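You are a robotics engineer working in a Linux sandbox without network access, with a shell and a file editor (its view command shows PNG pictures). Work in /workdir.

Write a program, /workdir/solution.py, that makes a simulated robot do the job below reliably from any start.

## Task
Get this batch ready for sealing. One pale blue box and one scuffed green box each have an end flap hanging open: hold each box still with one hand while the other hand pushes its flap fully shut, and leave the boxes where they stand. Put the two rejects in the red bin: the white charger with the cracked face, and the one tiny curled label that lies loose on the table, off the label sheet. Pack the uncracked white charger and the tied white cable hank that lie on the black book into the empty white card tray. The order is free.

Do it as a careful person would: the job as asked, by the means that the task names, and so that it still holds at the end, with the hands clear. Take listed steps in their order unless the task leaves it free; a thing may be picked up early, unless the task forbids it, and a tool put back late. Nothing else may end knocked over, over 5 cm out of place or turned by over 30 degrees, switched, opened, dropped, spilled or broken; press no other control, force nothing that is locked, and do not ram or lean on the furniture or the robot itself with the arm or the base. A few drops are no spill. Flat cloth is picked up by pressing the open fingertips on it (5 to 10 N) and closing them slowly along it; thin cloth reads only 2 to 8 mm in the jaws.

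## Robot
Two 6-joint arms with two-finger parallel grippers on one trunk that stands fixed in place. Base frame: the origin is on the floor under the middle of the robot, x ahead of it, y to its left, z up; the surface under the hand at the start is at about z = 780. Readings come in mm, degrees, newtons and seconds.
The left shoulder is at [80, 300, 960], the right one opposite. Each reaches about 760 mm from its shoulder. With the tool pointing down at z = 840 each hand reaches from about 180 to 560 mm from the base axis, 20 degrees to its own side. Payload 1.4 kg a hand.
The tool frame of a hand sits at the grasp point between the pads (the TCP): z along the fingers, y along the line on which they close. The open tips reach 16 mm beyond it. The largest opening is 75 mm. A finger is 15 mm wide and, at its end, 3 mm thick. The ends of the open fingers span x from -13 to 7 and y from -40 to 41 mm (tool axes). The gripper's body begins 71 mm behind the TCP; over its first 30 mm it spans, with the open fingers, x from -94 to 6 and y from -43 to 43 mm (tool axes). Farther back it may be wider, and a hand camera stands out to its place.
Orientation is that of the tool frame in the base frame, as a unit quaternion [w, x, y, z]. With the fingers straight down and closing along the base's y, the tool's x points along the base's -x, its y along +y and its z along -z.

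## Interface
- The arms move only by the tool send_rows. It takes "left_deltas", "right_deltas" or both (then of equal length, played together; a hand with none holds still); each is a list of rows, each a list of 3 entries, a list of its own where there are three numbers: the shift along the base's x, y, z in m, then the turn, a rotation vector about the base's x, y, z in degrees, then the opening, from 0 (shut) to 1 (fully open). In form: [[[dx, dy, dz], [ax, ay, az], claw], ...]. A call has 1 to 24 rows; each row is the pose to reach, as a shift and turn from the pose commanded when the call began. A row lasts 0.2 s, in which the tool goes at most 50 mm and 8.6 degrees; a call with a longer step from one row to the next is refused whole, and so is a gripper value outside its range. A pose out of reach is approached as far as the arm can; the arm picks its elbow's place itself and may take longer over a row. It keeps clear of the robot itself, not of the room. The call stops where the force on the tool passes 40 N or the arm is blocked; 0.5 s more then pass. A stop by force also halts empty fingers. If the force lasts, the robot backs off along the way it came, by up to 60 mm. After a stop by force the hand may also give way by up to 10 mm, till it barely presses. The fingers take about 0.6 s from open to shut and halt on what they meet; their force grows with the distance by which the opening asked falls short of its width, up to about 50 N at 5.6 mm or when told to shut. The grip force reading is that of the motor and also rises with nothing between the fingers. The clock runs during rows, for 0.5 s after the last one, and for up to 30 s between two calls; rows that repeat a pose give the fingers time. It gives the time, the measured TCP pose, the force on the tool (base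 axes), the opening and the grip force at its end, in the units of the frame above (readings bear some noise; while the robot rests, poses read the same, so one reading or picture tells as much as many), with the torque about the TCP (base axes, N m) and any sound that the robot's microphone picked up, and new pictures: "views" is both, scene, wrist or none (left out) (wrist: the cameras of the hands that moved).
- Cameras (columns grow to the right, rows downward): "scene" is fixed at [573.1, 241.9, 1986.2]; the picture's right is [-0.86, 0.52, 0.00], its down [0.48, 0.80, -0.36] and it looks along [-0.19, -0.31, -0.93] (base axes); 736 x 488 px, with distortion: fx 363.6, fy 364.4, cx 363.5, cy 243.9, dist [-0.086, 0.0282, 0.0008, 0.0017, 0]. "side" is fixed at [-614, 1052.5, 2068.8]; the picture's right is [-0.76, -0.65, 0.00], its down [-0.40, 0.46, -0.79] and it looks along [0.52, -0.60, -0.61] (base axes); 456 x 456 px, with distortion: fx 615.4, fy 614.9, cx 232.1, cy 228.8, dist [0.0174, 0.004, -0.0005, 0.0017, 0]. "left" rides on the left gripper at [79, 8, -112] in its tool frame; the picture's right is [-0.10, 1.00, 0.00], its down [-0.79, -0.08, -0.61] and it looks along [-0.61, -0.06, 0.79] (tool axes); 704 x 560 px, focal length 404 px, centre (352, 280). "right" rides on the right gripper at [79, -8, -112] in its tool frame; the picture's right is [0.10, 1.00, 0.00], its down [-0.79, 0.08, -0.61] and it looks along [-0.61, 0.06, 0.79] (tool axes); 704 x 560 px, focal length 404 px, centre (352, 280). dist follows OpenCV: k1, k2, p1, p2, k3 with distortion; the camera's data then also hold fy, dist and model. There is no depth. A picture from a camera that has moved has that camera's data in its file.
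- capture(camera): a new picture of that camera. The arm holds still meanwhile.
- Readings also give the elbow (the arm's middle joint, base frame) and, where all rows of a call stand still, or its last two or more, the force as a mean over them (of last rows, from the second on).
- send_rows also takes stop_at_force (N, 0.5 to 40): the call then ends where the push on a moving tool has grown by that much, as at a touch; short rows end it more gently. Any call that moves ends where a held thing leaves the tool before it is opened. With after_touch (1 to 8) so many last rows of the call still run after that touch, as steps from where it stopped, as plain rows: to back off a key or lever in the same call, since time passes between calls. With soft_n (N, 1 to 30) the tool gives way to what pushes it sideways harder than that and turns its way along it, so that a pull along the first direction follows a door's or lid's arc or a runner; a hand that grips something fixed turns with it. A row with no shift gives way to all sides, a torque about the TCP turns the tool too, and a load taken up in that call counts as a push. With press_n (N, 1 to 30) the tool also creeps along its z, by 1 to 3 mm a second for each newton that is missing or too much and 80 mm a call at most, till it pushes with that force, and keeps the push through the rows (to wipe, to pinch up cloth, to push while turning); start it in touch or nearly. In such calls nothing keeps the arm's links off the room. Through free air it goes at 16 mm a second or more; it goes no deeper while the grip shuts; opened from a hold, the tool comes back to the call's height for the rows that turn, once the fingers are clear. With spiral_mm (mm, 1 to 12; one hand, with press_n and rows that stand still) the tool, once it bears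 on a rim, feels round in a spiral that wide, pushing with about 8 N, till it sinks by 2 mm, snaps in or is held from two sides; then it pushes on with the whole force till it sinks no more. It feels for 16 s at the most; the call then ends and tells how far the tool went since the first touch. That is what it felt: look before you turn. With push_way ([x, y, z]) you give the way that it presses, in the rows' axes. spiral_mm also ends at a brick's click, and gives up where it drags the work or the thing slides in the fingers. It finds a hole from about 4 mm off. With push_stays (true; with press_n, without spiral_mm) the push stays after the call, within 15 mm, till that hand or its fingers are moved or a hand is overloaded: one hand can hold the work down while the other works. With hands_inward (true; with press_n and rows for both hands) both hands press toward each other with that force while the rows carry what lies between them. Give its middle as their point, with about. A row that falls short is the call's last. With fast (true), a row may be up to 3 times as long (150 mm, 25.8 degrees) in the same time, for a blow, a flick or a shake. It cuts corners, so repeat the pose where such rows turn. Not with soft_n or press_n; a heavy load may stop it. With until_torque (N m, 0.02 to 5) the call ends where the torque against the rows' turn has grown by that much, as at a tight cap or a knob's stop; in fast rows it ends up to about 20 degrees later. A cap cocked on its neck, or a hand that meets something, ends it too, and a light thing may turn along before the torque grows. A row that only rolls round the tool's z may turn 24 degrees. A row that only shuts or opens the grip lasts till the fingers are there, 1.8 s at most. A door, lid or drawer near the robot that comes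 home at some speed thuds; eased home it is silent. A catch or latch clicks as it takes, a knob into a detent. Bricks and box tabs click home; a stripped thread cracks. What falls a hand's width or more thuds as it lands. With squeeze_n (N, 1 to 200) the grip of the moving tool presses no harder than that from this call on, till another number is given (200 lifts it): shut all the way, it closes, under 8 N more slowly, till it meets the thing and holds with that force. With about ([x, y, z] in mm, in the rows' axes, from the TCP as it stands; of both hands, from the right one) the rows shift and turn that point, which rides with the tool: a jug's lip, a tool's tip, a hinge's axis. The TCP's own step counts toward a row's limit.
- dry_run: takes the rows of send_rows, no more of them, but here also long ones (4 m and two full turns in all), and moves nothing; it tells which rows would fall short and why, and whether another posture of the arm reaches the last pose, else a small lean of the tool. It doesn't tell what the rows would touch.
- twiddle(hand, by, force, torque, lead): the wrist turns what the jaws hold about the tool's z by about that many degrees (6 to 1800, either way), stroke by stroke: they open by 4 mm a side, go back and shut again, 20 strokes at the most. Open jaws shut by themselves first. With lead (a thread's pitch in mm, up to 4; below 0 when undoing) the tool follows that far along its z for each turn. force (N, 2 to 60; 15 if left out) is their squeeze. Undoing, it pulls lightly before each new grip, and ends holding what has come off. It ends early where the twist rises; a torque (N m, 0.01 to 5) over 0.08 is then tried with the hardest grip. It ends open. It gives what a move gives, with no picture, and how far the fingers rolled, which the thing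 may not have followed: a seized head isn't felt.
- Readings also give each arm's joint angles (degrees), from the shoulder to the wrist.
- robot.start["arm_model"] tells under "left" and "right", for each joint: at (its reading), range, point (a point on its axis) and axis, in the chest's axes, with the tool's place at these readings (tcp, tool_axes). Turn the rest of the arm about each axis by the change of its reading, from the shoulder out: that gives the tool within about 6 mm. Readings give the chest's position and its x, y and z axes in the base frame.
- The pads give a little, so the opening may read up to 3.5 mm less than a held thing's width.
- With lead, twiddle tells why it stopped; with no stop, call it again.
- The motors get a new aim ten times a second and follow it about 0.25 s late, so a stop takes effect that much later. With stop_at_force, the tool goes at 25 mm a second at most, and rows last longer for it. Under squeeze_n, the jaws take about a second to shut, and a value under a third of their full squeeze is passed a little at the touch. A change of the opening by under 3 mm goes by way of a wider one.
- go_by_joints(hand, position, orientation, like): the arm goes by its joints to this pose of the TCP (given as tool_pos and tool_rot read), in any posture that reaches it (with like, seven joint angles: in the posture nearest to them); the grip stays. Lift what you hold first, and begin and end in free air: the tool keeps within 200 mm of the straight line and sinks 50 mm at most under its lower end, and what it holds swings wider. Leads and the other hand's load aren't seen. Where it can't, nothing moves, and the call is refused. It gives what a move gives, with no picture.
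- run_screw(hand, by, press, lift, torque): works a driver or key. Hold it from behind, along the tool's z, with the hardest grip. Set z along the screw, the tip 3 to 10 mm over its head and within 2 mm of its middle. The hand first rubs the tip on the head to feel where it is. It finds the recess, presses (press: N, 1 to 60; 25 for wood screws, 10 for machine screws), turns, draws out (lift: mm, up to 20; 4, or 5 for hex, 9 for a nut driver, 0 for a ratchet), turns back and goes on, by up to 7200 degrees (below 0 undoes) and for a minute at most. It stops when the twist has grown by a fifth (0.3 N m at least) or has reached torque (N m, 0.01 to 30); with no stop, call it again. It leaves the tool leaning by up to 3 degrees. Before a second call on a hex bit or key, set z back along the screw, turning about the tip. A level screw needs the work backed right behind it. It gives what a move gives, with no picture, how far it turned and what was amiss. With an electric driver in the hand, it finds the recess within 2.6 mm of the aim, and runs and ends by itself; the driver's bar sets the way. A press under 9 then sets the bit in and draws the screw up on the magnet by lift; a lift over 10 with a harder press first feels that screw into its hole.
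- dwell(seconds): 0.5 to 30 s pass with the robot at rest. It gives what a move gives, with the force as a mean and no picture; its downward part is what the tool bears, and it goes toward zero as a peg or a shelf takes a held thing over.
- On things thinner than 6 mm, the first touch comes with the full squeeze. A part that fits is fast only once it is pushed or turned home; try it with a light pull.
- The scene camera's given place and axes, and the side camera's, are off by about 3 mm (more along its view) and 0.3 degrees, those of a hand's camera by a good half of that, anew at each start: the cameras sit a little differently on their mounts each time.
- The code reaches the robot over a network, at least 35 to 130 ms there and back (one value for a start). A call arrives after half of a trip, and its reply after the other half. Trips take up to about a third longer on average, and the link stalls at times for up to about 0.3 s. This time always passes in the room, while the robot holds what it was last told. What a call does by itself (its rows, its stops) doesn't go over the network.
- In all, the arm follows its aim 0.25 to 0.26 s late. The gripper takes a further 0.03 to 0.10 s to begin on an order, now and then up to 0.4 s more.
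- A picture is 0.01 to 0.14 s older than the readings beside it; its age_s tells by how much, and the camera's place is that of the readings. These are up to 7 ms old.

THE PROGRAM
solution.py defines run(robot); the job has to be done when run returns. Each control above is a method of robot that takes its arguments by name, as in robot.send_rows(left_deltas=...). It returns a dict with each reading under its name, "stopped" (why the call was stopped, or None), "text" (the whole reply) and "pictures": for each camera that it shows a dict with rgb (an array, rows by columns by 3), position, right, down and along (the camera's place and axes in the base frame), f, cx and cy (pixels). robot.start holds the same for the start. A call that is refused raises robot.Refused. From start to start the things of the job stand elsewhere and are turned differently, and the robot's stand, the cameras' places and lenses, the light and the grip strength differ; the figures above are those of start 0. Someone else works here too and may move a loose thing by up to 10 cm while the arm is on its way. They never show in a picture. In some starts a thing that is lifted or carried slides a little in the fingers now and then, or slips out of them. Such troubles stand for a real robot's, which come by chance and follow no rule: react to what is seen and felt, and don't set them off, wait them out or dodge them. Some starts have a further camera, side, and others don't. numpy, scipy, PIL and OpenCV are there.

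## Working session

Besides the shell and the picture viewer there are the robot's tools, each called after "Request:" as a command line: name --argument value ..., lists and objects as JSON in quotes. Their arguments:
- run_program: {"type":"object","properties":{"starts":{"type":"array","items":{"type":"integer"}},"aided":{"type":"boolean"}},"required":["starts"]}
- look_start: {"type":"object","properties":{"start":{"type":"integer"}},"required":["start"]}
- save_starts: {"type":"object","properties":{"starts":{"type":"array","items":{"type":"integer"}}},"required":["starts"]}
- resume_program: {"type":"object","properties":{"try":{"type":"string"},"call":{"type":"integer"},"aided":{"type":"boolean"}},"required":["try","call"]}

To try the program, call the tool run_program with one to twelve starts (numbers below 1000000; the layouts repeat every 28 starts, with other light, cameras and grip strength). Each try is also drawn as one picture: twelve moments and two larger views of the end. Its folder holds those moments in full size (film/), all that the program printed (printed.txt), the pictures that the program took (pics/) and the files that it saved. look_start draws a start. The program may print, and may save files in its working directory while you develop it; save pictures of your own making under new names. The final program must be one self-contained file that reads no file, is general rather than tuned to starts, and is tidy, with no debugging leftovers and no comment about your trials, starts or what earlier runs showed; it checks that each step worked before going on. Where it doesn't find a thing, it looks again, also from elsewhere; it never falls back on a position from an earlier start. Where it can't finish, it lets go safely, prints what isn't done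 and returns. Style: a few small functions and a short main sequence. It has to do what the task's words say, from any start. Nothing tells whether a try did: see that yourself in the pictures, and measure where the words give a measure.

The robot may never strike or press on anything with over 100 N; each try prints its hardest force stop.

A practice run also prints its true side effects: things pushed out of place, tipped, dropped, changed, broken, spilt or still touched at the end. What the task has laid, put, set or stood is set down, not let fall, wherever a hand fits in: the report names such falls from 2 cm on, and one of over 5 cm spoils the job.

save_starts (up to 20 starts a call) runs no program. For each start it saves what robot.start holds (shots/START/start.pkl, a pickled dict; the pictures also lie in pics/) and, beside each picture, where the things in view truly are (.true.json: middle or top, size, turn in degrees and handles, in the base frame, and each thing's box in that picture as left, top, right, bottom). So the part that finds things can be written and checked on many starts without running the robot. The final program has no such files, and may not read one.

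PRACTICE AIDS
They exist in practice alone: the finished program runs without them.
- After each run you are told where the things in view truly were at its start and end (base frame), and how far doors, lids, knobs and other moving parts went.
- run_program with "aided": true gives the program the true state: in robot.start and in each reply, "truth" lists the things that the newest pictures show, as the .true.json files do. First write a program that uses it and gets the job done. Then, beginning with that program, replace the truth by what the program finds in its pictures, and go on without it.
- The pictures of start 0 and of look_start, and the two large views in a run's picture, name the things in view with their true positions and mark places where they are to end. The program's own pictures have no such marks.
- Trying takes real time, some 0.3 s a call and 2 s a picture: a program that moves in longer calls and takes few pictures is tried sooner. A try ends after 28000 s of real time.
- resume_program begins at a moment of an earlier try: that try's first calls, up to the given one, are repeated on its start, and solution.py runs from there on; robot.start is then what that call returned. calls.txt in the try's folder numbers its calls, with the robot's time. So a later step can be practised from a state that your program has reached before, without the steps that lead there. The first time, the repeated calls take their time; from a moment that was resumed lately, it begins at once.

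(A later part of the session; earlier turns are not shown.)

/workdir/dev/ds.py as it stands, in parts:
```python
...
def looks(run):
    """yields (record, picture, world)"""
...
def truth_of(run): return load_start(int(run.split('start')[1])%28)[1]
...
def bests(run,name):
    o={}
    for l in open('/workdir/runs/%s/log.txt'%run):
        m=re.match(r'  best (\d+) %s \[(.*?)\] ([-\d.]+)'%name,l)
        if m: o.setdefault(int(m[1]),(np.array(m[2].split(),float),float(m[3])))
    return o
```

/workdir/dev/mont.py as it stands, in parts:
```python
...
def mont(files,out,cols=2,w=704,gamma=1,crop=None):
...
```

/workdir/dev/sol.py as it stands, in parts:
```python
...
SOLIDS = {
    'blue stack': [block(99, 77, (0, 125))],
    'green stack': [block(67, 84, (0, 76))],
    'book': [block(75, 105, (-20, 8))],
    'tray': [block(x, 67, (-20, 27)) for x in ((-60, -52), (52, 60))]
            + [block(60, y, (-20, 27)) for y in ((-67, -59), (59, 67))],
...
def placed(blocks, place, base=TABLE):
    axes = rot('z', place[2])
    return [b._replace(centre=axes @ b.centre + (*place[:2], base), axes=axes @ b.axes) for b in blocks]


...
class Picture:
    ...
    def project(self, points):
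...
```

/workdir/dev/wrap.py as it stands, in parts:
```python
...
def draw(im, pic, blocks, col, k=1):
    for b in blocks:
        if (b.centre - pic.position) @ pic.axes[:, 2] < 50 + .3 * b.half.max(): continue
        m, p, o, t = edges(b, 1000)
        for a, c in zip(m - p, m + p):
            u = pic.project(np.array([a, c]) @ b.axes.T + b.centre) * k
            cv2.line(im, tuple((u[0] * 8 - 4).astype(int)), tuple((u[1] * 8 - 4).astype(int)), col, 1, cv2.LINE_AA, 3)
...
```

```bash
cd /workdir; cat dev/tv.py dev/util.py dev/mont.py dev/tp.py; ls runs/011_start2 runs/011_start2/pics | head -80; cat runs/011_start2/log.txt | cut -c1-190 | head -330
```

```text
from util import load_start, load_run, STARTS
from sol import *
import time,sys
np.set_printoptions(precision=1,suppress=True,linewidth=200)
NM={'blue box':'blue','green box':'green','book':'book','tray':'tray','bin':'bin','charger':'charger','cracked charger':'reject','hank':'hank','label':'label'}
def true_place(name,Tr):
    t=Tr[NM[name]].copy()
    off={'charger':9,'cracked charger':9,'label':-4.5}.get(name,0)
    t[:2]+=(rot('z',t[2])@[0,off,0])[:2]; return t
def draw(im,pic,blocks,col,k=1):
    for b in blocks:
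        m,p,o,t=edges(b,1000)
        for a,c in zip(m-p,m+p):
            u=pic.project(np.array([a,c])@b.axes.T+b.centre)*k
            cv2.line(im,tuple((u[0]*8).astype(int)),tuple((u[1]*8).astype(int)),col,1,cv2.LINE_AA,3)
def reach(p): return np.maximum(norm(p-(60,300)),norm(p-(60,-300)))<735
def scene_test(d,Tr,tag):
    pic=Picture(d).balance(); im=cv2.resize(d['rgb'][...,::-1],None,fx=3,fy=3,interpolation=cv2.INTER_CUBIC); out=[]; known=[]
    for name in ('blue box','green box','book','tray','bin','cracked charger'):
        area=(220,760,-720,620); z=TABLE
        al=reach if name in FLAPS else (lambda p:np.min([distance(np.c_[p,p[:,0]*0+785],b) for b in known],0)>10)
        pl,sc=locate(pic,name,area,lambda p:z,allowed=al); known+=placed(shape(name),pl,z)
        if name=='green box': known+=stacks(pic,known)
        e=pl-true_place(name,Tr) if NM[name] in Tr else pl*np.nan; e[2]=wrap(e[2],180 if name in('book','tray','bin') else 360)
        out.append('%s %s%.0f/%.0f %.2f'%(name[:3],'!' if norm(e[:2])>20 or abs(e[2])>8 else '',norm(e[:2]),e[2],sc))
    draw(im,pic,known,(0,255,255),3)
    sp=specks(pic,area); print(tag,' | '.join(out),'specks',[int(norm(p-Tr['label'][:2])) for p in sp])
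    c=pic.project(np.array([500,-100,800.]))*3
    return cv2.getRectSubPix(im,(660,1000),tuple(map(float,c)))
if __name__=='__main__':
  ims=[]
  for s in (0,21,25):
    L=load_run(f'004_start{s}'); _,Tr=load_start(s)
    ims.append(scene_test([r['pictures']['scene'] for t,r in L if 'scene' in r.get('pictures',{})][1],Tr,s))
  cv2.imwrite('/workdir/m.png',np.hstack(ims))
  for s in STARTS[:27]:
    d,Tr=load_start(s); scene_test(d['pictures']['scene'],Tr,s)
import numpy as np, cv2, pickle, json, os, glob
from scipy.spatial.transform import Rotation as Rot
def load_start(s):
    d=pickle.load(open(f'/workdir/shots/{s}/start.pkl','rb'))
    T=[]
    for c in d['pictures']:
        T+=json.load(open(f'/workdir/shots/{s}/pics/000_{c}.true.json'))['things']
    o=truth(T)
    for k in range(s%28,90,28):
        for f in glob.glob(f'/workdir/shots/{k}/pics/*.true.json'): o={**truth(json.load(open(f))['things']),**o}
    o.setdefault('label',np.r_[o['blue'][:2]+[-90,-140],-90])
    return d,o
KEY={'unsealed speaker box':'blue','scuffed charger box':'green','cracked wall charger':'reject','wall charger':'charger','tied cable hank':'hank','tally book':'book','card tray inside':'tray','reject bin':'bin','curled stray label':'label'}
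def truth(T):
    o={}
    for t in T:
        if t['name'] in KEY:
            c=t.get('centre',t.get('top')); o[KEY[t['name']]]=np.array([c[0],c[1],t['yaw']])
    return o
STARTS=[s for s in range(400) if os.path.exists(f'/workdir/shots/{s}/start.pkl')]
def proj(p,P):
    d=np.asarray(P,float)-p['position']; z=d@p['along']
    x=(d@p['right'])/z; y=(d@p['down'])/z
    if 'dist' in p:
        k1,k2,p1,p2,k3=p['dist']; r=x*x+y*y; g=1+r*(k1+r*(k2+r*k3))
        x,y=x*g+2*p1*x*y+p2*(r+2*x*x),y*g+p1*(r+2*y*y)+2*p2*x*y
    return np.stack([p['cx']+p['f']*x,p['cy']+p.get('fy',p['f'])*y],-1),z
def ortho(p,z,x0,x1,y0,y1,res):
    X,Y=np.meshgrid(np.arange(x1,x0,-res),np.arange(y1,y0,-res),indexing='ij')
    uv,_=proj(p,np.stack([X,Y,np.full_like(X,z,float)],-1))
    return cv2.remap(p['rgb'],uv[...,0].astype(np.float32)-.5,uv[...,1].astype(np.float32)-.5,cv2.INTER_CUBIC)
def q2R(q): return Rot.from_quat([q[1],q[2],q[3],q[0]]).as_matrix()
def load_run(d):
    return pickle.load(open(f'/workdir/runs/{d}/log.pkl','rb'))
import sys,cv2,numpy as np,os
def mont(files,out,cols=2,w=704,gamma=1,crop=None):
    ims=[]
    for f in files:
        im=cv2.imread(f) if isinstance(f,str) else f
        if crop: im=im[crop[2]:crop[3],crop[0]:crop[1]]
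        sc=w/im.shape[1]
        im=cv2.resize(im,(w,int(im.shape[0]*sc)),interpolation=cv2.INTER_AREA if sc<1 else cv2.INTER_CUBIC)
        g=.7 if isinstance(f,str) and f.endswith('png') else gamma
        im=(255*(im/255.)**g).astype(np.uint8)
        if isinstance(f,str): cv2.putText(im,(f.split('/')[0][-10:]+' ' if 'start' in f.split('/')[0] else '')+os.path.basename(f)[:-4],(5,16),0,0.5,(0,255,255),1)
        ims.append(im)
    rows=[]
    for i in range(0,len(ims),cols):
        r=ims[i:i+cols]; h=max(x.shape[0] for x in r); c=np.zeros((h,w*cols,3),np.uint8)
        for k,x in enumerate(r): c[:x.shape[0],k*w:k*w+w]=x
        rows.append(c)
    cv2.imwrite(out,np.vstack(rows))
if __name__=='__main__':
    a=sys.argv[3:]; crop=None
    if ',' in a[0]: crop=list(map(int,a.pop(0).split(',')))
    mont(a,'/workdir/m.png',int(sys.argv[1]),int(sys.argv[2]),crop=crop)
from tv import *
import sys
class FA:
    def __init__(s,w,h): s.world=w; s.hand=h; s.load=None; s.pose=arm_pose(h,np.array([0,300,150,10,0,0.]))
def mkworld(s):
    d,Tr=load_start(s); W=World()
    for n in NM: W.put(n,true_place(n,Tr),793 if n in('charger','hank') else TABLE)
    o=Tr['blue'][:2]-[470,-110]
    W.put('green stack',(680+o[0],-200+o[1],95)); W.put('blue stack',(675+o[0],-375+o[1],93))
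    return W
def desc(a,pl,k=-1):
    p,R=pl.poses[k]; e=Rotation.from_matrix(R@DOWN).as_euler('ZXY',degrees=True)
    return 'c%.0f t%.0f l%.0f z%.0f sl%.0f rm%.0f'%(pl.cost,-e[2],e[1],p[2],slack(arm_coords(a.hand,p,R)),min(clearance(a.hand,p[None],R[None],hand_balls(pl.width,a.load),a.world.obstacles())[0] for p,R in pl.poses))
def carry(W,h,n,c):
    a=FA(W,h); out=n[:5]+': '
    try:
        g=plan_grasp(a,n,tilt_for(W,h,c)); out+=desc(a,g)
        p,R=g.poses[-1]; a.load=Load(n,(W.point(n)-p)@R,R.T@rot('z',W.places[n][2])); del W.places[n]; a.pose=g.poses[0]
        q=plan_set_down(a,c); out+=' > '+desc(a,q); plan_route(a,q.poses[0],q.width,None)
        p,R=q.poses[-1]; A=R@a.load.axes; out+=' d%.0f'%np.degrees(np.arccos(min(A[2,2],1)))
        W.put(n,np.r_[(p+R@a.load.origin)[:2],azimuth(A[:,0])],782)
    except Trouble as t: out+=' !!! '+str(t)
    return out
def flap(W,n):
    res=[]
    for p,h in(('right','left'),('left','right')):
        try:
            a,b=FA(W,p),FA(W,h); x=plan_push(a,n); y=plan_hold(b,n,swept(p,x)); res.append((x.cost+y.cost,n[:5]+' '+p[0]+' '+desc(a,x,1)+' hold '+desc(b,y)))
        except Trouble: pass
    W.flaps[n]=0
    return min(res)[1] if res else n+' !!!'
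if __name__=='__main__':
  for s in (map(int,sys.argv[2:]) if sys.argv[2:] else [s for s in range(28) if s!=17]):
    W=mkworld(s); t0=time.time(); m=sys.argv[1]; o=[]
    if 'b' in m: o+=[carry(W,'right',n,'bin') for n in('label','cracked charger')]
    if 't' in m: o+=[carry(W,'left',n,'tray') for n in('charger','hank')]
    if 'f' in m: o+=[flap(W,n) for n in FLAPS]
    print(s,' | '.join(o),'%.0fs'%(time.time()-t0),flush=True)
runs/011_start2:
calls.txt
film
film.png
log.txt
looks.pkl
pics
printed.txt
solution.py
v005.jpg
v007.jpg
v009.jpg
v011.jpg
v014.jpg
v020.jpg
v022.jpg
v024.jpg
v026.jpg
v031.jpg
v033.jpg
v036.jpg
v042.jpg
v045.jpg
v047.jpg
v058.jpg
v060.jpg
v063.jpg
v066.jpg
v070.jpg
v073.jpg
v081.jpg
v084.jpg
v088.jpg
v100.jpg
v102.jpg
v104.jpg
v109.jpg
v117.jpg
v119.jpg
v122.jpg
v125.jpg
v135.jpg
v137.jpg
v139.jpg
v144.jpg
v148.jpg
v151.jpg
v154.jpg
v158.jpg
v165.jpg
v174.jpg
v176.jpg
v179.jpg
v187.jpg
v189.jpg
v196.jpg
v199.jpg
v204.jpg
v208.jpg
v213.jpg
v221.jpg
v231.jpg
v233.jpg
v236.jpg
v240.jpg
v245.jpg
v254.jpg

runs/011_start2/pics:
000_left.json
000_left.png
000_right.json
000_right.png
000_scene.json
000_scene.png
000_side.json
000_side.png
007_scene.json
007_scene.png
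010_left.json
     1   2.0 l 1 [396.3 301.  980. ] err [ 0.8 -0.3 -4.2] 0.7 F [ 1.   0.9 -4. ] w 74.9  
     2   5.6 l 15 [104.3 551.4 978.7] err [-1.2 -1.   3.9] 0.6 F [2.4 5.  2.3] w 74.9  
     3   7.6 r 1 [ 387.7 -223.5  980. ] err [-0.7 -1.2 -4.3] 0.8 F [-5.8 -1.5 -4.4] w 74.9  
     4  11.7 r 18 [ 104.3 -551.4  978.7] err [0.2 0.5 2.9] 0.2 F [ 2.6 -3.3  2.7] w 74.9  
  best 5 blue box [473.1 -62.  -91.5] 0.75 d  1.7s
  best 5 green box [325.  110.7  -0.4] 0.64 d  1.9s
  best 5 blue stack [ 676.7 -323.1   89.6] 0.56 d  1.2s
  best 5 green stack [ 678.9 -161.8  -83.6] 0.74 d  0.9s
  best 5 book [454.9 420.1   0. ] 0.72 d  1.3s
  best 5 tray [459.7 120.4 171.8] 0.88 d  0.8s
  best 5 bin [ 454.6 -416.1  -94.8] 0.84 d  1.2s
  look 5 scene True 0.96/269 jump [ 2.3 -0.7 -3.4] 0.1
> survey left @5
     6  24.5 l 15 [433.2 412.2 922.8] err [-2.4  2.3  2.7] 0.6 F [-6.6 -1.8 -2.7] w 74.9  
     8  27.8 l 13 [432.7 145.3 922.8] err [ 3.4  0.1 -0.1] 0.8 F [-4.2  2.  -0.9] w 74.9  
    10  30.5 l 10 [299.4 111.9 922.8] err [-0.9 -1.3 -3.5] 1.1 F [ 3.9 -0.8  1.3] w 74.9  
    12  33.0 l 9 [449.9 -16.4 916.3] err [-1.3  3.7  5.6] 1.1 F [-10.    7.3  -4.1] w 74.9  
    13  33.7 l 1 [449.9 -16.4 916.3] err [ 1.3 -0.3  0.2] 0.2 F [-3.6  3.4 -2.1] w 74.9  
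> mount_shift left @14
  mount [ 0.8  1.8 -2.4]
  look 7 left True 0.81/27 jump [5.4 1.7 3.8] 3.8
  look 9 left True 0.79/82 jump [-2.9 -0.4 -3.6] 0.4
  look 11 left True 0.90/105 jump [ 1.2 -1.3  0.8] 0.3
  look 14 left True 0.95/60 jump [ 0.3  0.7 -2. ] 0.6
  best 7 charger [467.1 495.1 -37.7] 0.61 d  0.9s
  best 7 hank [494.9 400.5 -77.5] 0.51 d  1.1s
  best 5 cracked charger [ 503.  -234.8 -103.9] 0.76 d  0.9s
    16  46.6 l 34 [104.3 551.4 978.7] err [ 2.4 -0.4 -4.9] 1.4 F [ 0.6  0.3 -1.6] w 74.9  
> survey right @16
    18  53.4 r 28 [456.2 -93.5 920.1] err [ 1.2 -0.6  9.5] 1.2 F [2.2 0.9 2.4] w 74.9  
    19  54.1 r 1 [456.2 -93.5 920.1] err [-0.9 -1.5 -3.9] 0.4 F [-4.8 -2.2 -1.5] w 74.9  
    21  56.4 r 8 [292.   91.1 920.1] err [ 0.4  3.4 -3.5] 1.0 F [-2.6 -7.9 -2.1] w 74.9  
    23  59.9 r 14 [ 486.2 -253.6  922.8] err [ 2.5 -0.3 -4.5] 0.9 F [6.3 0.6 1.7] w 74.9  
    25  63.2 r 13 [ 430.7 -394.9  967.1] err [0.3 0.7 0.4] 1.0 F [ 7.5 -1.1  2.3] w 74.9  
> mount_shift right @26
  mount [-1.1 -3.   0.6]
  look 20 right True 0.82/98 jump [ 5.1  0.2 -0.4] 2.1
  look 22 right True 0.92/131 jump [-1.  -2.  -3.1] 0.5
  look 24 right True 0.88/65 jump [-0.1  1.   1.2] 0.5
  look 26 right True 0.88/26 jump [ 1.   1.4 -3.4] 0.5
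> pick_up right label bin @26
> search right label @26
    27  68.7 r 15 [ 104.3 -551.4  978.7] err [-1.3 -3.1  4.7] 0.7 F [ 1.3 -2.8  2.7] w 74.9  
    28  69.6 l 1 [104.3 551.4 978.7] err [-0.4 -2.5 -2.6] 0.6 F [0.5 3.1 0.5] w 74.9  
    30  74.5 r 20 [ 365.  -204.   893.3] err [-0.  -0.1  4. ] 0.5 F [-1.6  0.7  1.4] w 74.9  
  look 31 right True 1.00/50 jump [2.  0.6 1.5] 0.2
  best 31 label [ 382.1 -199.8  -92. ] 0.44 d  0.9s
  plan_grasp right label [ 380.7 -197.8  797. ] head 88 tilt -0 lean 0 w 20 cost 6 slack 48 0.3s
    32  78.7 r 11 [ 380.7 -197.8  892. ] err [-1.6 -0.4 -3.6] 0.4 F [-5.9 -3.5 -1.4] w 19.7  
  look 33 right True 1.00/18 jump [0.6 0.4 1.1] 0.2
  best 33 label [ 382.7 -200.   -91.1] 0.54 d [ 0.6 -0.2  0.9] 0.9s
    34  82.2 r 2 [ 381.2 -198.   820.1] err [1.9 1.  3.1] 0.3 F [-2.8 -0.9  2. ] w 19.7  
    35  82.9 r 1 [ 381.2 -198.   820.1] err [ 0.1 -0.1 -0.2] 0.2 F [0.8 0.  1.9] w 19.7  
  look 36 right True 1.00/10 jump [-0.6 -0.   1.1] 0.2
  best 36 label [ 382.9 -200.2  -90. ] 0.54 d [ 0.2 -0.2  1.2] 0.8s
    37  85.0 r 1 [ 381.4 -198.2  808.1] err [0.1 0.2 0.4] 0.4 F [-0.1 -0.1  0.6] w 19.7 G 
    38  86.0 r 1 [ 381.4 -198.2  802.5] err [ 0.5 -0.   0.6] 0.2 F [-0.3  0.6  2. ] w 19.7 G 
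    39  86.9 r 1 [ 381.4 -198.2  797. ] err [-0.3  1.   0.2] 0.2 F [3.4 0.9 0.5] w 19.7 G 
    40  87.9 r 1 [ 381.  -197.2  797.2] err [ 1.7 -0.5  0.3] 0.5 F [2.  0.1 0.3] w 0.0  
    41  90.8 r 4 [ 381.4 -198.2  892. ] err [ -4.5  -3.  -10.4] 1.8 F [-0.3  0.9 -2.3] w 0.0  
  look 42 right True 1.00/24 jump [-0.4  0.2  0.1] 0.1
  best 42 label [ 371.4 -174.5    7.8] 0.15 d  0.9s
> set_down right bin @42
  plan_set_down right bin [ 412.9 -409.8  801.5] head -3 tilt -0 lean 0 w 16 cost 4 slack 39 0.8s
    43  96.7 r 17 [ 412.9 -409.8  966.5] err [0.3 3.1 7.2] 1.3 F [-8.8  2.1 -3.5] w 0.0  
    44  97.5 r 1 [ 412.9 -409.8  966.5] err [ 0.7  0.2 -0. ] 0.4 F [-3.9  0.8 -0.6] w 0.0  
  best 45 bin [ 456.6 -415.4   86.2] 0.51 d [ -0.2  -3.  179.6] 1.3s
  best 45 bin [ 456.6 -415.5   86.2] 0.51 d [ -0.2  -3.2 179.6] 0.2s
  look 45 right True 0.88/25 jump [ 0.1  0.7 -2.6] 0.3
    46 100.6 r 2 [ 413.3 -410.9  941.5] err [ 1.  -0.7  1.7] 0.7 F [1.9 1.  3.8] w 0.0  
  best 47 bin [ 454.7 -414.   -93.3] 0.55 d [-2.5 -0.3  0.2] 1.4s
  look 47 right True 0.96/23 jump [-0.1  0.   0.4] 0.0
    48 103.3 r 1 [ 414.  -411.4  929.5] err [-0.3 -0.3 -1.1] 0.3 F [3.4 0.6 1.8] w 0.0 G 
    49 105.3 r 1 [ 414.  -411.4  897.5] err [1.  0.4 2.5] 0.5 F [-3.5  0.1  1.5] w 0.0 G 
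    50 106.0 r 1 [ 414.  -411.4  897.5] err [-0.3 -0.2 -0.8] 0.4 F [0.5 0.3 1.3] w 0.0 G 
    51 108.0 r 1 [ 414.  -411.4  865.5] err [ 0.6 -0.4  1.9] 0.3 F [ 0.3 -0.1  0.5] w 0.0 G 
    52 108.8 r 1 [ 414.  -411.4  865.5] err [-0.  -0.1 -1.5] 0.4 F [ 2.5 -1.5  0.8] w 0.0 G 
    53 110.7 r 1 [ 414.  -411.4  833.5] err [ 0.2 -0.4  1.2] 0.2 F [0.5 0.1 1.6] w 0.0 G 
    54 112.7 r 1 [ 414.  -411.4  801.5] err [ 0.2 -0.4 -0.5] 0.1 F [ 0.3 -0.3  1.4] w 0.0 G 
    55 113.6 r 1 [ 414.2 -411.8  801. ] err [ 0.2  0.4 -0.6] 0.2 F [ 0.7 -0.3  0.8] w 16.1  
    56 115.8 r 1 [ 414.2 -411.8  836. ] err [ -5.5   1.3 -12.2] 1.5 F [ 2.5 -1.  -2.8] w 16.1  
    57 116.5 r 1 [ 414.2 -411.8  836. ] err [0.2 0.  0.7] 0.3 F [-1.   0.7 -1.8] w 16.1  
  look 58 right True 0.75/12 jump [-0.9 -0.2  1.4] 0.3
    59 120.7 r 5 [ 414.  -411.4  966.5] err [ 1.5 -1.   1.8] 0.6 F [-5.8  1.8 -4.5] w 16.1  
  look 60 right True 0.90/20 jump [ 0.7 -0.2 -2.6] 0.1
> pick_up right cracked charger bin @60
  plan_grasp right cracked charger [ 501.  -234.3  799.8] head -14 tilt 10 lean 0 w 66 cost 6 slack 42 0.2s
    61 123.5 r 9 [ 492.1 -232.1  894.8] err [ 2.5  1.8 13. ] 1.3 F [ 0.1 -0.2  1.3] w 66.0  
    62 124.4 r 1 [ 492.1 -232.1  894.8] err [-0.9 -2.  -2.6] 0.6 F [2.7 0.7 1.1] w 66.0  
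  look 63 right True 0.90/21 jump [-0.6  1.6  0.4] 0.2
  best 63 cracked charger [ 502.5 -232.6 -101.8] 0.59 d [-0.4  2.2  2.1] 0.8s
    64 127.3 r 2 [ 500.6 -232.2  840.1] err [2.6 1.4 1.5] 1.0 F [-0.4 -0.1  1.4] w 66.0  
    65 128.1 r 1 [ 500.6 -232.2  840.1] err [ 0.6 -0.1 -1.9] 0.6 F [-2.3 -1.3  0. ] w 66.0  
  look 66 right True 0.92/13 jump [ 0.4  0.4 -0.2] 0.1
  best 66 cracked charger [ 505.3 -233.3   78.8] 0.48 d [  2.8  -0.7 180.6] 0.5s
!! pick_up right cracked charger bin the cracked charger is no longer where it was
    67 129.5 l 1 [103.3 549.2 977.8] err [0. 0. 0.] 0.0 F [ 1.   0.6 -0.1] w 74.9  
    68 131.0 r 1 [ 501.7 -232.2  900. ] err [ -5.6  -0.9 -13. ] 1.9 F [-4.3 -1.  -2.5] w 66.0  
> pick_up right cracked charger bin @68
  plan_grasp right cracked charger [ 503.4 -232.9  799.8] head -11 tilt 10 lean 0 w 66 cost 5 slack 42 0.2s
< truncated lines 312-352 >
...01 176.4 r 5 [ 406.2 -409.9  967.4] err [ 2.2  0.2 -0.5] 0.5 F [-4.1  1.4 -4.1] w 53.3  
  look 102 right True 0.94/18 jump [ 0.1  0.4 -1.1] 0.2
> pick_up left charger tray @102
  plan_grasp left charger [466.4 494.3 812. ] head 52 tilt -0 lean 0 w 66 cost 3 slack 22 0.2s
   103 180.4 l 15 [456.7 489.1 907. ] err [-2.1 -0.9  4.5] 0.4 F [-10.2  -4.   -2. ] w 66.0  
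  look 104 left True 0.86/22 jump [ 2.7 -0.4 -1.1] 0.2
  best 104 charger [467.8 496.4 -39.5] 0.66 d [ 0.7  1.3 -1.8] 0.9s
   105 183.3 l 2 [467.1 495.6 852.3] err [4.1 1.  4.3] 0.4 F [0.  0.2 1.6] w 66.0  
   106 184.1 l 1 [467.1 495.6 852.3] err [-2.4 -1.7 -9.2] 0.9 F [-0.9 -0.1 -0.4] w 66.0  
   107 184.8 l 1 [467.1 495.6 852.3] err [-1.3 -0.2 -3.9] 0.5 F [-7.2 -5.2 -1.1] w 66.0  
   108 185.6 l 1 [467.1 495.6 852.3] err [ 0.6  0.1 -0.3] 0.2 F [-1.  -0.4 -1.9] w 66.0  
  look 109 left True 0.93/14 jump [-0.2 -0.5 -0.6] 0.1
  best 109 charger [466.7 494.8 -38.4] 0.60 d [-1.1 -1.6  1.1] 0.5s
   110 187.4 l 1 [466.1 494.  840.3] err [ 0.5 -1.   1.5] 0.6 F [11.3  6.  -0.2] w 66.0 G 
   111 188.8 l 1 [466.1 494.  826.1] err [0.7 1.8 5.1] 0.6 F [-5.4 -2.8 -0.2] w 66.0 G 
   112 189.9 l 1 [466.1 494.  826.1] err [0.4 0.8 4.1] 0.7 F [3.6 1.9 1. ] w 66.0 G 
   113 190.6 l 1 [466.1 494.  826.1] err [-0.2  0.5  1.5] 0.5 F [-3.1 -1.5  1.3] w 66.0 G 
   114 192.0 l 1 [466.1 494.  812. ] err [0.5 1.3 0.6] 0.3 F [3.1 1.4 1.4] w 66.0 G 
   115 193.4 l 1 [466.6 495.3 812.6] err [-0.  -0.9 -1.1] 0.3 F [-0.1 -0.4  1.6] w 45.4  
   116 196.4 l 4 [456.3 489.  907. ] err [ -2.9  -2.1 -15.1] 1.8 F [-0.3  0.2 -2.5] w 45.4  
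  look 117 left True 0.80/15 jump [ 0.5  0.2 -0.4] 0.1
  best 117 charger [447.1 497.2  -8.7] 0.21 d  0.6s
> set_down left tray @117
  plan_set_down left tray [458.3 138.9 799.8] head -8 tilt -0 lean 0 w 53 cost -8 slack 29 1.7s
   118 202.0 l 12 [458.3 138.9 894.8] err [2.4 0.3 1.6] 0.6 F [11.3 -4.7  0.2] w 45.4  
  best 119 tray [466.2 121.7 172.6] 0.67 d [19.3 -0.6  0.8] 0.9s
  best 119 tray [459.2 122.5 172.9] 0.48 d [12.3  0.2  1.1] 0.1s
  look 119 left True 0.90/80 jump [-0.6 -1.1 -0.6] 0.3
  plan_set_down left tray [477.5 136.7 799.8] head -8 tilt -0 lean 0 w 53 cost -9 slack 24 1.6s
   120 205.5 l 1 [470.7 139.2 894.8] err [-0.  -3.1 11. ] 1.9 F [-7.9  3.5 -1.7] w 45.4  
   121 206.2 l 1 [470.7 139.2 894.8] err [-1.1  0.8 -1.3] 0.5 F [-11.4   4.6  -2. ] w 45.4  
  best 122 tray [464.1 121.5 172.2] 0.69 d [-2.1  1.5  0.2] 0.8s
  look 122 left True 0.83/66 jump [ 0.4 -1.   0.5] 0.3
   123 209.2 l 2 [477.1 136.4 841.8] err [0.4 0.2 3.7] 0.1 F [ 0.5 -0.8  1.4] w 45.4  
   124 209.9 l 1 [477.1 136.4 841.8] err [ 0.5 -0.1 -0.5] 0.1 F [ 7.2 -2.8  1.1] w 45.4  
  best 125 tray [465.8 119.8 172.2] 0.69 d [ 0.1 -0.   0.1] 0.9s
  look 125 left True 0.79/42 jump [-0.2  0.2  0.4] 0.1
   126 212.2 l 1 [477.3 136.3 829.8] err [0.5 0.7 0.7] 0.1 F [-0.7  0.4  0.1] w 45.4 G 
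   127 213.6 l 1 [477.3 136.3 814.8] err [ 0.5  0.4 -0.4] 0.1 F [-0.9  0.4  0.6] w 45.4 G 
   128 214.7 l 1 [477.3 136.3 799.8] err [0.7 0.3 2.4] 0.1 F [ 1.4 -0.5  2. ] w 45.4 G 
   129 215.5 l 1 [477.3 136.3 799.8] err [ 0.4 -0.2  2.1] 0.1 F [ 5.  -2.3  5.2] w 45.4 G 
   130 216.2 l 1 [477.3 136.3 799.8] err [ 0.3 -0.2  2.2] 0.2 F [ 7.4 -1.5  5.1] w 45.4 G 
   131 217.0 l 1 [477.3 136.3 799.8] err [-0.1 -0.4  1.5] 0.1 F [ 6.3 -1.3  5.9] w 45.4 G 
   132 218.0 l 1 [477.2 135.9 801.3] err [-0.3  1.  -1.5] 0.3 F [1.4 0.3 4.4] w 53.3  
   133 220.1 l 1 [477.2 135.9 836.3] err [ -5.7   1.7 -20.7] 1.8 F [ 5.9 -2.1 -1.5] w 53.3  
   134 220.9 l 1 [477.2 135.9 836.3] err [1.  0.8 1.2] 0.3 F [ 1.4  0.  -3. ] w 53.3  
  look 135 left True 0.80/44 jump [ 0.1  0.3 -0.2] 0.2
   136 223.0 l 2 [470.5 138.8 894.8] err [ 0.6 -0.1 -1.7] 0.2 F [-1.8 -0.7 -2. ] w 53.3  
  look 137 left True 0.91/67 jump [ 0.1  0.4 -0.1] 0.1
> pick_up left hank tray @137
  plan_grasp left hank [493.4 400.2 812.5] head 12 tilt 5 lean 0 w 38 cost 3 slack 32 0.2s
   138 225.7 l 9 [488.9 399.2 907.5] err [ 1.6 -3.   2.3] 0.2 F [ 1.6 -0.1 -0.5] w 38.4  
  look 139 left True 1.00/21 jump [-0.9 -0.1  0. ] 0.1
  best 139 hank [494.  401.  -76.3] 0.47 d [-0.9  0.4  1.2] 1.0s
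   140 228.9 l 2 [492.5 400.6 842.5] err [ 1.8  0.7 13.2] 1.8 F [-0.4 -0.3  3. ] w 38.4  
   141 229.8 l 1 [492.5 400.6 842.5] err [-1.5  0.2 -3.7] 0.5 F [-10.3  -2.8   0.2] w 38.4  
   142 230.6 l 1 [492.5 400.6 842.5] err [-1.6 -0.  -3.3] 0.6 F [-8.1 -2.8 -1.4] w 38.4  
   143 231.5 l 1 [492.5 400.6 842.5] err [ 0.8  0.4 -0.6] 0.2 F [ 6.4  1.  -0.9] w 38.4  
  look 144 left True 1.00/15 jump [ 0.  -0.9 -0.2] 0.1
  best 144 hank [ 491.8  413.8 -149.1] 0.18 d [ -2.2  12.9 -72.9] 0.7s
!! pick_up left hank tray the hank is no longer where it was
   145 233.7 l 1 [493.5 400.1 900. ] err [-2.2 -0.7 -8. ] 0.8 F [-1.5 -0.2 -1.5] w 38.4  
   146 234.4 r 1 [ 409.8 -411.1  969.6] err [ 0.  0. -0.] 0.0 F [ 0.4  0.2 -0.1] w 53.3  
> pick_up left hank tray @146
  plan_grasp left hank [492.5 400.6 812.5] head 14 tilt 5 lean 0 w 38 cost 2 slack 32 0.2s
   147 235.4 l 1 [488.  399.5 907.5] err [ 0.5 -0.5  0.8] 0.1 F [-5.7 -0.8 -4.2] w 38.4  
  look 148 left True 1.00/19 jump [ 0.1 -0.3  0.3] 0.1
  best 148 hank [484.6 462.2 -67.5] 0.47 d [-9.3 61.3  8.8] 1.1s
  plan_grasp left hank [483.2 461.6 812.5] head 23 tilt 5 lean 0 w 38 cost 2 slack 30 0.2s
   149 238.1 l 2 [479.  459.9 907.5] err [ 0.9  0.2 12.8] 1.7 F [6.2 1.2 2.7] w 38.4  
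   150 238.9 l 1 [479.  459.9 907.5] err [ 0.2 -0.  -0.6] 0.2 F [1.7 0.2 1.2] w 38.4  
  look 151 left True 1.00/18 jump [-0.5 -0.5  0.6] 0.2
  best 151 hank [484.1 462.7 -65. ] 0.45 d [-0.5  0.5  2.4] 0.9s
   152 242.1 l 2 [482.8 462.1 842.5] err [2.4 0.8 2.8] 0.6 F [-4.4 -2.6  2.5] w 38.4  
   153 242.9 l 1 [482.8 462.1 842.5] err [ 1.2 -0.5 -1.9] 0.3 F [0.4 0.1 1.7] w 38.4  
  look 154 left True 1.00/11 jump [0.1 0.2 0.2] 0.0
  best 154 hank [483.6 462.4 -64.9] 0.39 d [-0.5 -0.3  0.2] 0.7s
!! pick_up left hank tray the hank is no longer where it was
   155 245.0 l 1 [484.2 462.1 900. ] err [ -3.4  -1.1 -13.3] 1.5 F [-1.5 -0.6 -1.8] w 38.4  
   156 245.8 r 1 [ 409.8 -411.   970. ] err [ 0.  0. -0.] 0.0 F [ 0.6  0.6 -0.6] w 53.3  
> pick_up left hank tray @156
  plan_grasp left hank [482.8 462.1 812.5] head 25 tilt 5 lean 0 w 38 cost 2 slack 30 0.2s
   157 246.8 l 1 [478.6 460.1 907.5] err [0.  0.2 0.8] 0.3 F [10.5  3.1  1.7] w 38.4  
  look 158 left True 1.00/18 jump [-0.7 -0.6 -0.6] 0.2
  best 158 hank [483.9 462.8 -65.4] 0.46 d [-0.2  0.1 -0.4] 0.9s
   159 249.9 l 2 [482.5 462.2 842.5] err [ 2.4  0.8 14.1] 1.7 F [1.1 0.3 1.6] w 38.4  
   160 250.7 l 1 [482.5 462.2 842.5] err [-2.3 -0.1 -4.4] 0.8 F [-8.8 -3.3 -1. ] w 38.4  
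   161 251.4 l 1 [482.5 462.2 842.5] err [-1.   0.  -3.1] 0.6 F [-4.3 -1.4 -1.5] w 38.4  
   162 252.2 l 1 [482.5 462.2 842.5] err [ 0.7  0.7 -3.1] 0.1 F [ 3.3  1.2 -0.5] w 38.4  
   163 252.9 l 1 [482.5 462.2 842.5] err [-0.4 -0.1 -3. ] 0.3 F [-0.3 -0.6 -1.8] w 38.4  
   164 253.7 l 1 [482.5 462.2 842.5] err [ 0.3  0.  -0.7] 0.0 F [ 3.6  1.8 -1. ] w 38.4  
  look 165 left True 1.00/11 jump [0.  0.4 0.3] 0.0
  best 165 hank [483.4 462.3 -65.1] 0.43 d [-0.5 -0.5  0.3] 0.6s
   166 255.6 l 1 [482.  461.7 830.5] err [0.7 0.7 5.4] 0.5 F [ 4.4  0.8 -0.4] w 38.4 G 
   167 256.6 l 1 [482.  461.7 830.5] err [-0.6 -0.5 -0.8] 0.4 F [3.  1.2 0.3] w 38.4 G 
   168 257.5 l 1 [482.  461.7 821.5] err [0.6 0.7 8.2] 0.4 F [-3.3 -1.5  1.9] w 38.4 G 
   169 258.5 l 1 [482.  461.7 821.5] err [2.1 1.5 2.4] 0.9 F [-1.2 -0.4  3.1] w 38.4 G 
   170 259.2 l 1 [482.  461.7 821.5] err [-1.4 -0.9 -4.6] 0.9 F [-5.8 -3.3  0. ] w 38.4 G 
   171 260.0 l 1 [482.  461.7 812.5] err [ 0.5 -0.2  0.2] 0.1 F [-4.  -1.2  0.8] w 38.4 G 
   172 261.0 l 1 [482.5 461.5 812.7] err [-0.1  0.3  0.1] 0.2 F [2.  0.1 1.4] w 18.2  
   173 263.7 l 4 [477.8 459.7 907.5] err [ -3.1  -1.2 -12.1] 1.6 F [ 3.8  0.7 -1.1] w 18.2  
  look 174 left True 1.00/18 jump [ 0.  -0.1  0.1] 0.1
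  best 174 hank [473.7 468.4 -93.3] 0.24 d  0.7s
> set_down left tray @174
  plan_set_down left tray [460.1  86.  802.4] head -8 tilt 5 lean -10 w 25 cost 7 slack 38 4.2s
   175 271.8 l 12 [456.7  95.7 897.4] err [2.2 2.1 3.1] 0.6 F [ 4.4 -0.8  0.2] w 18.2  
  best 176 tray [464.8 118.2 172.4] 0.64 d [-1.  -1.2  0.3] 0.8s
  look 176 left True 0.93/69 jump [ 0.2  0.5 -0.3] 0.3
   177 274.6 l 2 [460.1  85.6 844.4] err [ 3.1  0.6 11.7] 1.3 F [-1.2  1.5  1.2] w 18.2  
   178 275.3 l 1 [460.1  85.6 844.4] err [-1.3 -0.1 -1.2] 0.3 F [ 2.7 -1.2  2. ] w 18.2  
  best 179 tray [464.9 119.1 172.3] 0.63 d [-0.8 -0.1 -0.1] 0.7s
  look 179 left True 0.90/61 jump [0.3 0.2 0.3] 0.2
   180 277.3 l 1 [460.4  85.6 832.4] err [-0.5 -0.2 -1.4] 0.4 F [-7.9  3.2  0. ] w 18.2 G 
   181 278.4 l 1 [460.4  85.6 817.4] err [ 0.2 -1.6  2. ] 0.2 F [0.1 0.4 1.8] w 18.2 G 
   182 279.3 l 1 [460.4  85.6 817.4] err [ 0.2 -0.1 -0.8] 0.3 F [ 4.4 -2.2  1. ] w 18.2 G 
   183 280.4 l 1 [460.4  85.6 802.4] err [ 0.7 -1.5  1.6] 0.2 F [-1.   0.2  0.4] w 18.2 G 
   184 281.7 l 1 [461.   84.1 804. ] err [-0.4 -0.1 -0.9] 0.2 F [ 0.5 -0.3  1.6] w 25.2  
   185 283.9 l 1 [461.   84.1 839. ] err [ -4.9   2.4 -15.2] 1.7 F [ 1.4 -0.3 -1.8] w 25.2  
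   186 284.6 l 1 [461.   84.1 839. ] err [ 0.1 -0.5  1.1] 0.1 F [-2.2  1.2 -2. ] w 25.2  
  look 187 left True 0.78/60 jump [-0.6  0.   0.1] 0.1
   188 286.7 l 2 [457.   95.3 897.4] err [-0.  -1.7 -0.2] 0.2 F [-2.5  0.6 -3.2] w 25.2  
  look 189 left True 0.91/82 jump [-0.9 -1.4  0. ] 0.3
> shut_flap blue box @189
   191 293.4 l 27 [104.3 551.4 978.7] err [6.3 4.3 9.1] 1.6 F [1.7 3.5 2.1] w 25.2  
   192 294.1 l 1 [104.3 551.4 978.7] err [-0.2 -3.2  0.9] 0.4 F [2.1 3.9 2.7] w 25.2  
   193 297.3 r 13 [ 104.3 -551.4  978.7] err [ 2.8 -2.8  1.4] 1.1 F [ 1.8 -2.8  1. ] w 53.3  
  plan_push left blue box [395.8 -57.  840. ] head 50 tilt 20 lean -40 w 0 cost 13 slack 16 0.7s
  plan_hold right blue box [476.7 -82.4 864. ] head -75 tilt -0 lean 0 w 24 cost 6 slack 19 0.2s
  plan_push right blue box [395.9 -64.  840.2] head -60 tilt 15 lean 40 w 0 cost 12 slack 20 0.7s
  plan_hold left blue box [474.3 -58.6 864.6] head -60 tilt 25 lean 0 w 24 cost 11 slack 21 0.4s
  plan_push left blue box [395.8 -57.  840. ] head 50 tilt 20 lean -40 w 0 cost 13 slack 16 0.7s
   195 307.0 l 30 [284.4 -48.5 872.5] err [-4.  -1.2 -0.1] 0.8 F [1.  1.4 0.2] w 0.0  
  best 196 blue box [473.6 -61.3 -89.5] 0.47 d [-1.8 -0.8  0.3] 1.4s
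  look 196 left True 0.95/73 jump [0.7 0.6 0.6] 0.4
  plan_hold right blue box [476.  -65.7 864. ] head -75 tilt -0 lean 0 w 24 cost 4 slack 17 0.1s
   198 315.2 r 27 [476.  -65.7 929. ] err [-1.6  1.1  2.5] 0.7 F [-7.7 -3.3 -1.3] w 24.2  
  best 199 blue box [476.1 -58.7 -90.1] 0.63 d [1.3 2.1 0.3] 1.3s
  look 199 right True 0.89/44 jump [-0.7 -0.1 -0.4] 0.5
   200 319.0 r 2 [475.6 -64.3 864. ] err [-0.9  2.2 -2.1] 0.8 F [3.7 1.1 1.6] w 24.2  
   201 319.8 r 1 [475.6 -64.3 864. ] err [-0.3  0.5 -3.6] 0.4 F [8.8 4.3 0.4] w 24.2  
   202 320.6 r 1 [475.6 -64.3 864. ] err [-1.5  0.6 -3.6] 0.3 F [7.1 3.3 0. ] w 24.2  
   203 321.4 r 1 [475.6 -64.3 864. ] err [-1.   0.2 -0.8] 0.3 F [-1.2 -0.9 -1.8] w 24.2  
  best 204 blue box [477.  -60.2 -90.3] 0.53 d [ 2.7 -0.7 -0.2] 1.3s
  look 204 right True 0.97/39 jump [-0.6  0.4 -0.1] 0.2
   205 326.2 r 14 [474.2 -63.7 863.1] err [ 2.5  2.  -8.4] 2.3 F [ 4.1  2.  13.6] w 24.5 G 
   206 328.8 l 2 [331.9 -55.7 802.5] err [-1.2  4.4  1.7] 0.9 F [-3.   3.2  2.3] w 0.0  
   207 329.6 l 1 [331.9 -55.7 802.5] err [ 0.3 -0.8 -0.2] 0.2 F [-2.4  3.   1.6] w 0.0  
  best 208 blue box [449.1   5.9   1.2] 0.20 d [-25.9  65.9  91.5] 1.4s
  best 208 blue box [ 466.1  -60.5 -148.2] 0.09 d [ -8.9  -0.4 -58. ] 0.2s
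  look 208 left True 0.89/38 jump [-1.3 -0.3  0.6] 0.3
   209 332.8 l 3 [343.9 -55.9 810.5] err [ 0.9  0.  -5.7] 0.6 F [-2.3  1.1 -1.6] w 0.0 G 
   210 334.8 l 3 [362.  -55.5 829.8] err [-1.5 -0.  -3.9] 0.2 F [-0.4  0.4 -2.5] w 0.0 G 
   211 336.3 l 2 [378.  -55.1 837.4] err [ 0.3 -0.1  1.6] 0.5 F [ 0.7 -2.2 -3.8] w 0.0 G 
   212 337.7 l 2 [395.6 -54.6 840. ] err [-7.7 -2.5  2.5] 1.4 F [-4.8  4.9 -1.4] w 0.0 G 
  look 213 left True 0.91/45 jump [-0.6 -0.1 -0.4] 0.2
   214 338.6 l 1 [390.4 -54.8 840. ] err [-0.5 -1.7  0.4] 0.8 F [-3.6  2.6  0.7] w 0.0 G 
   215 339.4 l 1 [392.8 -54.7 840. ] err [-0.6 -0.7 -0.3] 0.4 F [-3.1  1.8  1.1] w 0.0 G 
   216 340.1 l 1 [395.2 -54.6 840. ] err [ 0.2 -0.  -0.7] 0.2 F [-3.   2.3 -0.3] w 0.0 G 
   217 340.9 l 1 [398.4 -54.6 840. ] err [-1.2  1.6 -0.9] 0.4 F [-3.3  2.   0.5] w 0.0 G ['heard: thud']
   218 341.6 l 1 [380.6 -55.  840. ] err [12.5  3.1 -2. ] 1.2 F [ 5.1 -5.  -3.1] w 0.0  
   219 342.4 l 1 [380.6 -55.  840. ] err [ 1.4 -3.2  4.4] 0.9 F [ 4.2 -4.6 -2. ] w 0.0  
   220 345.1 l 1 [284.  -48.6 872.5] err [ 0.1 -1.3  0.3] 0.4 F [ 4.2 -4.9 -2.3] w 0.0  
  look 221 left True 0.95/81 jump [1.4 0.1 0.3] 0.2
   222 347.4 r 1 [476.3 -64.9 929. ] err [ -2.8  -6.2 -42. ] 2.6 F [-7.7 -3.2 -1. ] w 24.2  
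   223 348.2 r 1 [476.3 -64.9 929. ] err [ 0.4 -1.2 -3.4] 1.0 F [-2.7 -0.5 -1.5] w 24.2  
> shut_flap green box @223
   225 355.6 l 31 [104.3 551.4 978.7] err [-1.3  2.  -1. ] 0.6 F [-0.2 -4.  -3.8] w 0.0  
   227 362.3 r 28 [ 104.3 -551.4  978.7] err [ 1.9 -1.2  1.9] 0.4 F [ 1.5 -2.7 -0.1] w 24.2  
  plan_push left green box [336.4  24.8 803.2] head 10 tilt 25 lean 20 w 0 cost 12 slack 32 0.2s
!! plan_hold right green box the right hand has no way there
  plan_push right green box [324.5  22.7 802.7] head -0 tilt 10 lean 30 w 0 cost 11 slack 46 0.6s
  plan_hold left green box [327.9 113.6 838. ] head 60 tilt -0 lean 0 w 24 cost 4 slack 29 0.2s
  plan_push right green box [324.5  22.7 802.7] head -0 tilt 10 lean 30 w 0 cost 11 slack 46 0.6s
   229 375.0 r 27 [312.4 -43.6 888.8] err [-0.6  2.4  5.8] 0.9 F [ 1.  -1.2  3.5] w 0.0  
   230 375.7 r 1 [312.4 -43.6 888.8] err [-1.6  0.5 -2.3] 0.5 F [-4.5 -1.   0.7] w 0.0  
  best 231 green box [326.1 111.3  -0.8] 0.53 d [ 0.8  2.  -0.8] 1.6s
  look 231 right True 0.97/141 jump [-0.1 -0.6  0.6] 0.3
  plan_hold left green box [328.1 114.  838. ] head 60 tilt -0 lean 0 w 24 cost 4 slack 29 0.2s
   232 382.2 l 20 [328.1 114.  903. ] err [-3.2  0.1  4.6] 0.8 F [-3.3  3.3 -0.2] w 24.0  
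  best 233 green box [324.  109.7  -0.7] 0.52 d [-1.5  0.1 -0.9] 1.7s
  look 233 left True 0.91/77 jump [ 0.7 -0.5  0.7] 0.5
   234 386.1 l 2 [328.1 113.2 838. ] err [ 4.5 -2.6  2.5] 0.8 F [ 0.9 -0.1  1.6] w 24.0  
   235 387.0 l 1 [328.1 113.2 838. ] err [-0.5 -0.8 -1.4] 0.2 F [-4.   2.1  0.2] w 24.0  
  best 236 green box [323.6 109.5  -0.2] 0.49 d [-2.   0.6 -0.5] 1.7s
  look 236 left True 0.92/49 jump [ 1.1 -0.4  0.4] 0.3
   237 392.2 l 14 [328.5 112.1 836.8] err [ 1.  -0.6 -7.1] 0.6 F [-1.   1.  14.8] w 24.0 G 
   238 394.6 r 2 [324.7  -9.3 818.8] err [-2.3 -1.6 -3.2] 0.6 F [-3.3 -3.5  0.7] w 0.0  
   239 395.4 r 1 [324.7  -9.3 818.8] err [ 2.2  0.  -0.5] 0.2 F [ 0.3  1.1 -0.9] w 0.0  
  best 240 green box [325.1  61.3 179.6] 0.34 d [ -0.1 -47.8 179.4] 1.5s
  best 240 green box [325.1 111.2  -0.4] 0.44 d [-0.   2.1 -0.5] 0.2s
```

View /workdir/start0/pics/000_scene.png

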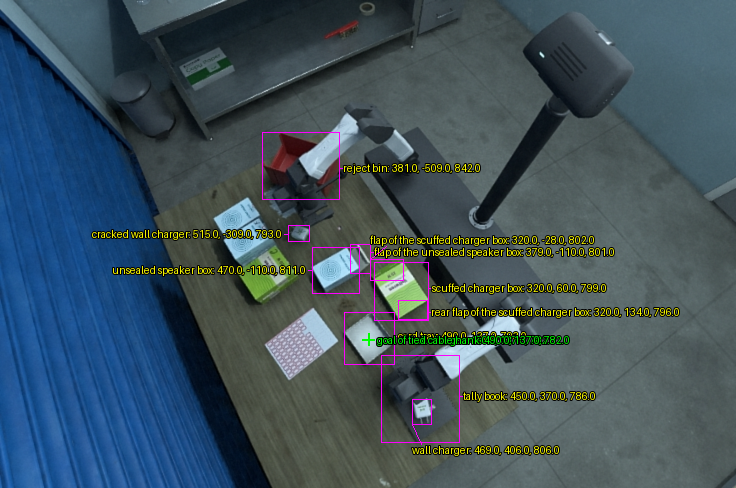

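```bash
cd /workdir/dev; cat > b1.py <<'E'
from ds import *
ims=[]
for run in ('011_start1','011_start2','011_start3','011_start4'):
    B=bests(run,'bin'); print(run,list(B), truth_of(run)['bin'])
    k=0
    for l,get in looks(run):
        if l['n'] in B and k<3:
            p,W=get(); im=p.rgb[...,::-1].copy()
            im=(255*(im/255)**.75).astype(np.uint8)
            draw(im,p,placed(SOLIDS['bin'],truth_of(run)['bin']),(0,255,255))
            if l['cam']=='scene':
                c=p.project(np.r_[truth_of(run)['bin'][:2],840]); im=cv2.resize(cv2.getRectSubPix(im,(176,140),tuple(map(float,c))),(704,560),interpolation=cv2.INTER_CUBIC)
            ims.append(im); k+=1
mont(ims,'/workdir/m.png',3,500)
E
python3 b1.py
```

```text
011_start1 [6, 51, 54, 57] [ 548. -615.  123.]
011_start2 [5, 45, 47, 84, 88] [ 451. -412.  -94.]
011_start3 [5, 145, 148] [ 447. -506. -114.]
011_start4 [6, 51, 54, 91, 93] [ 502. -577.  144.]
```

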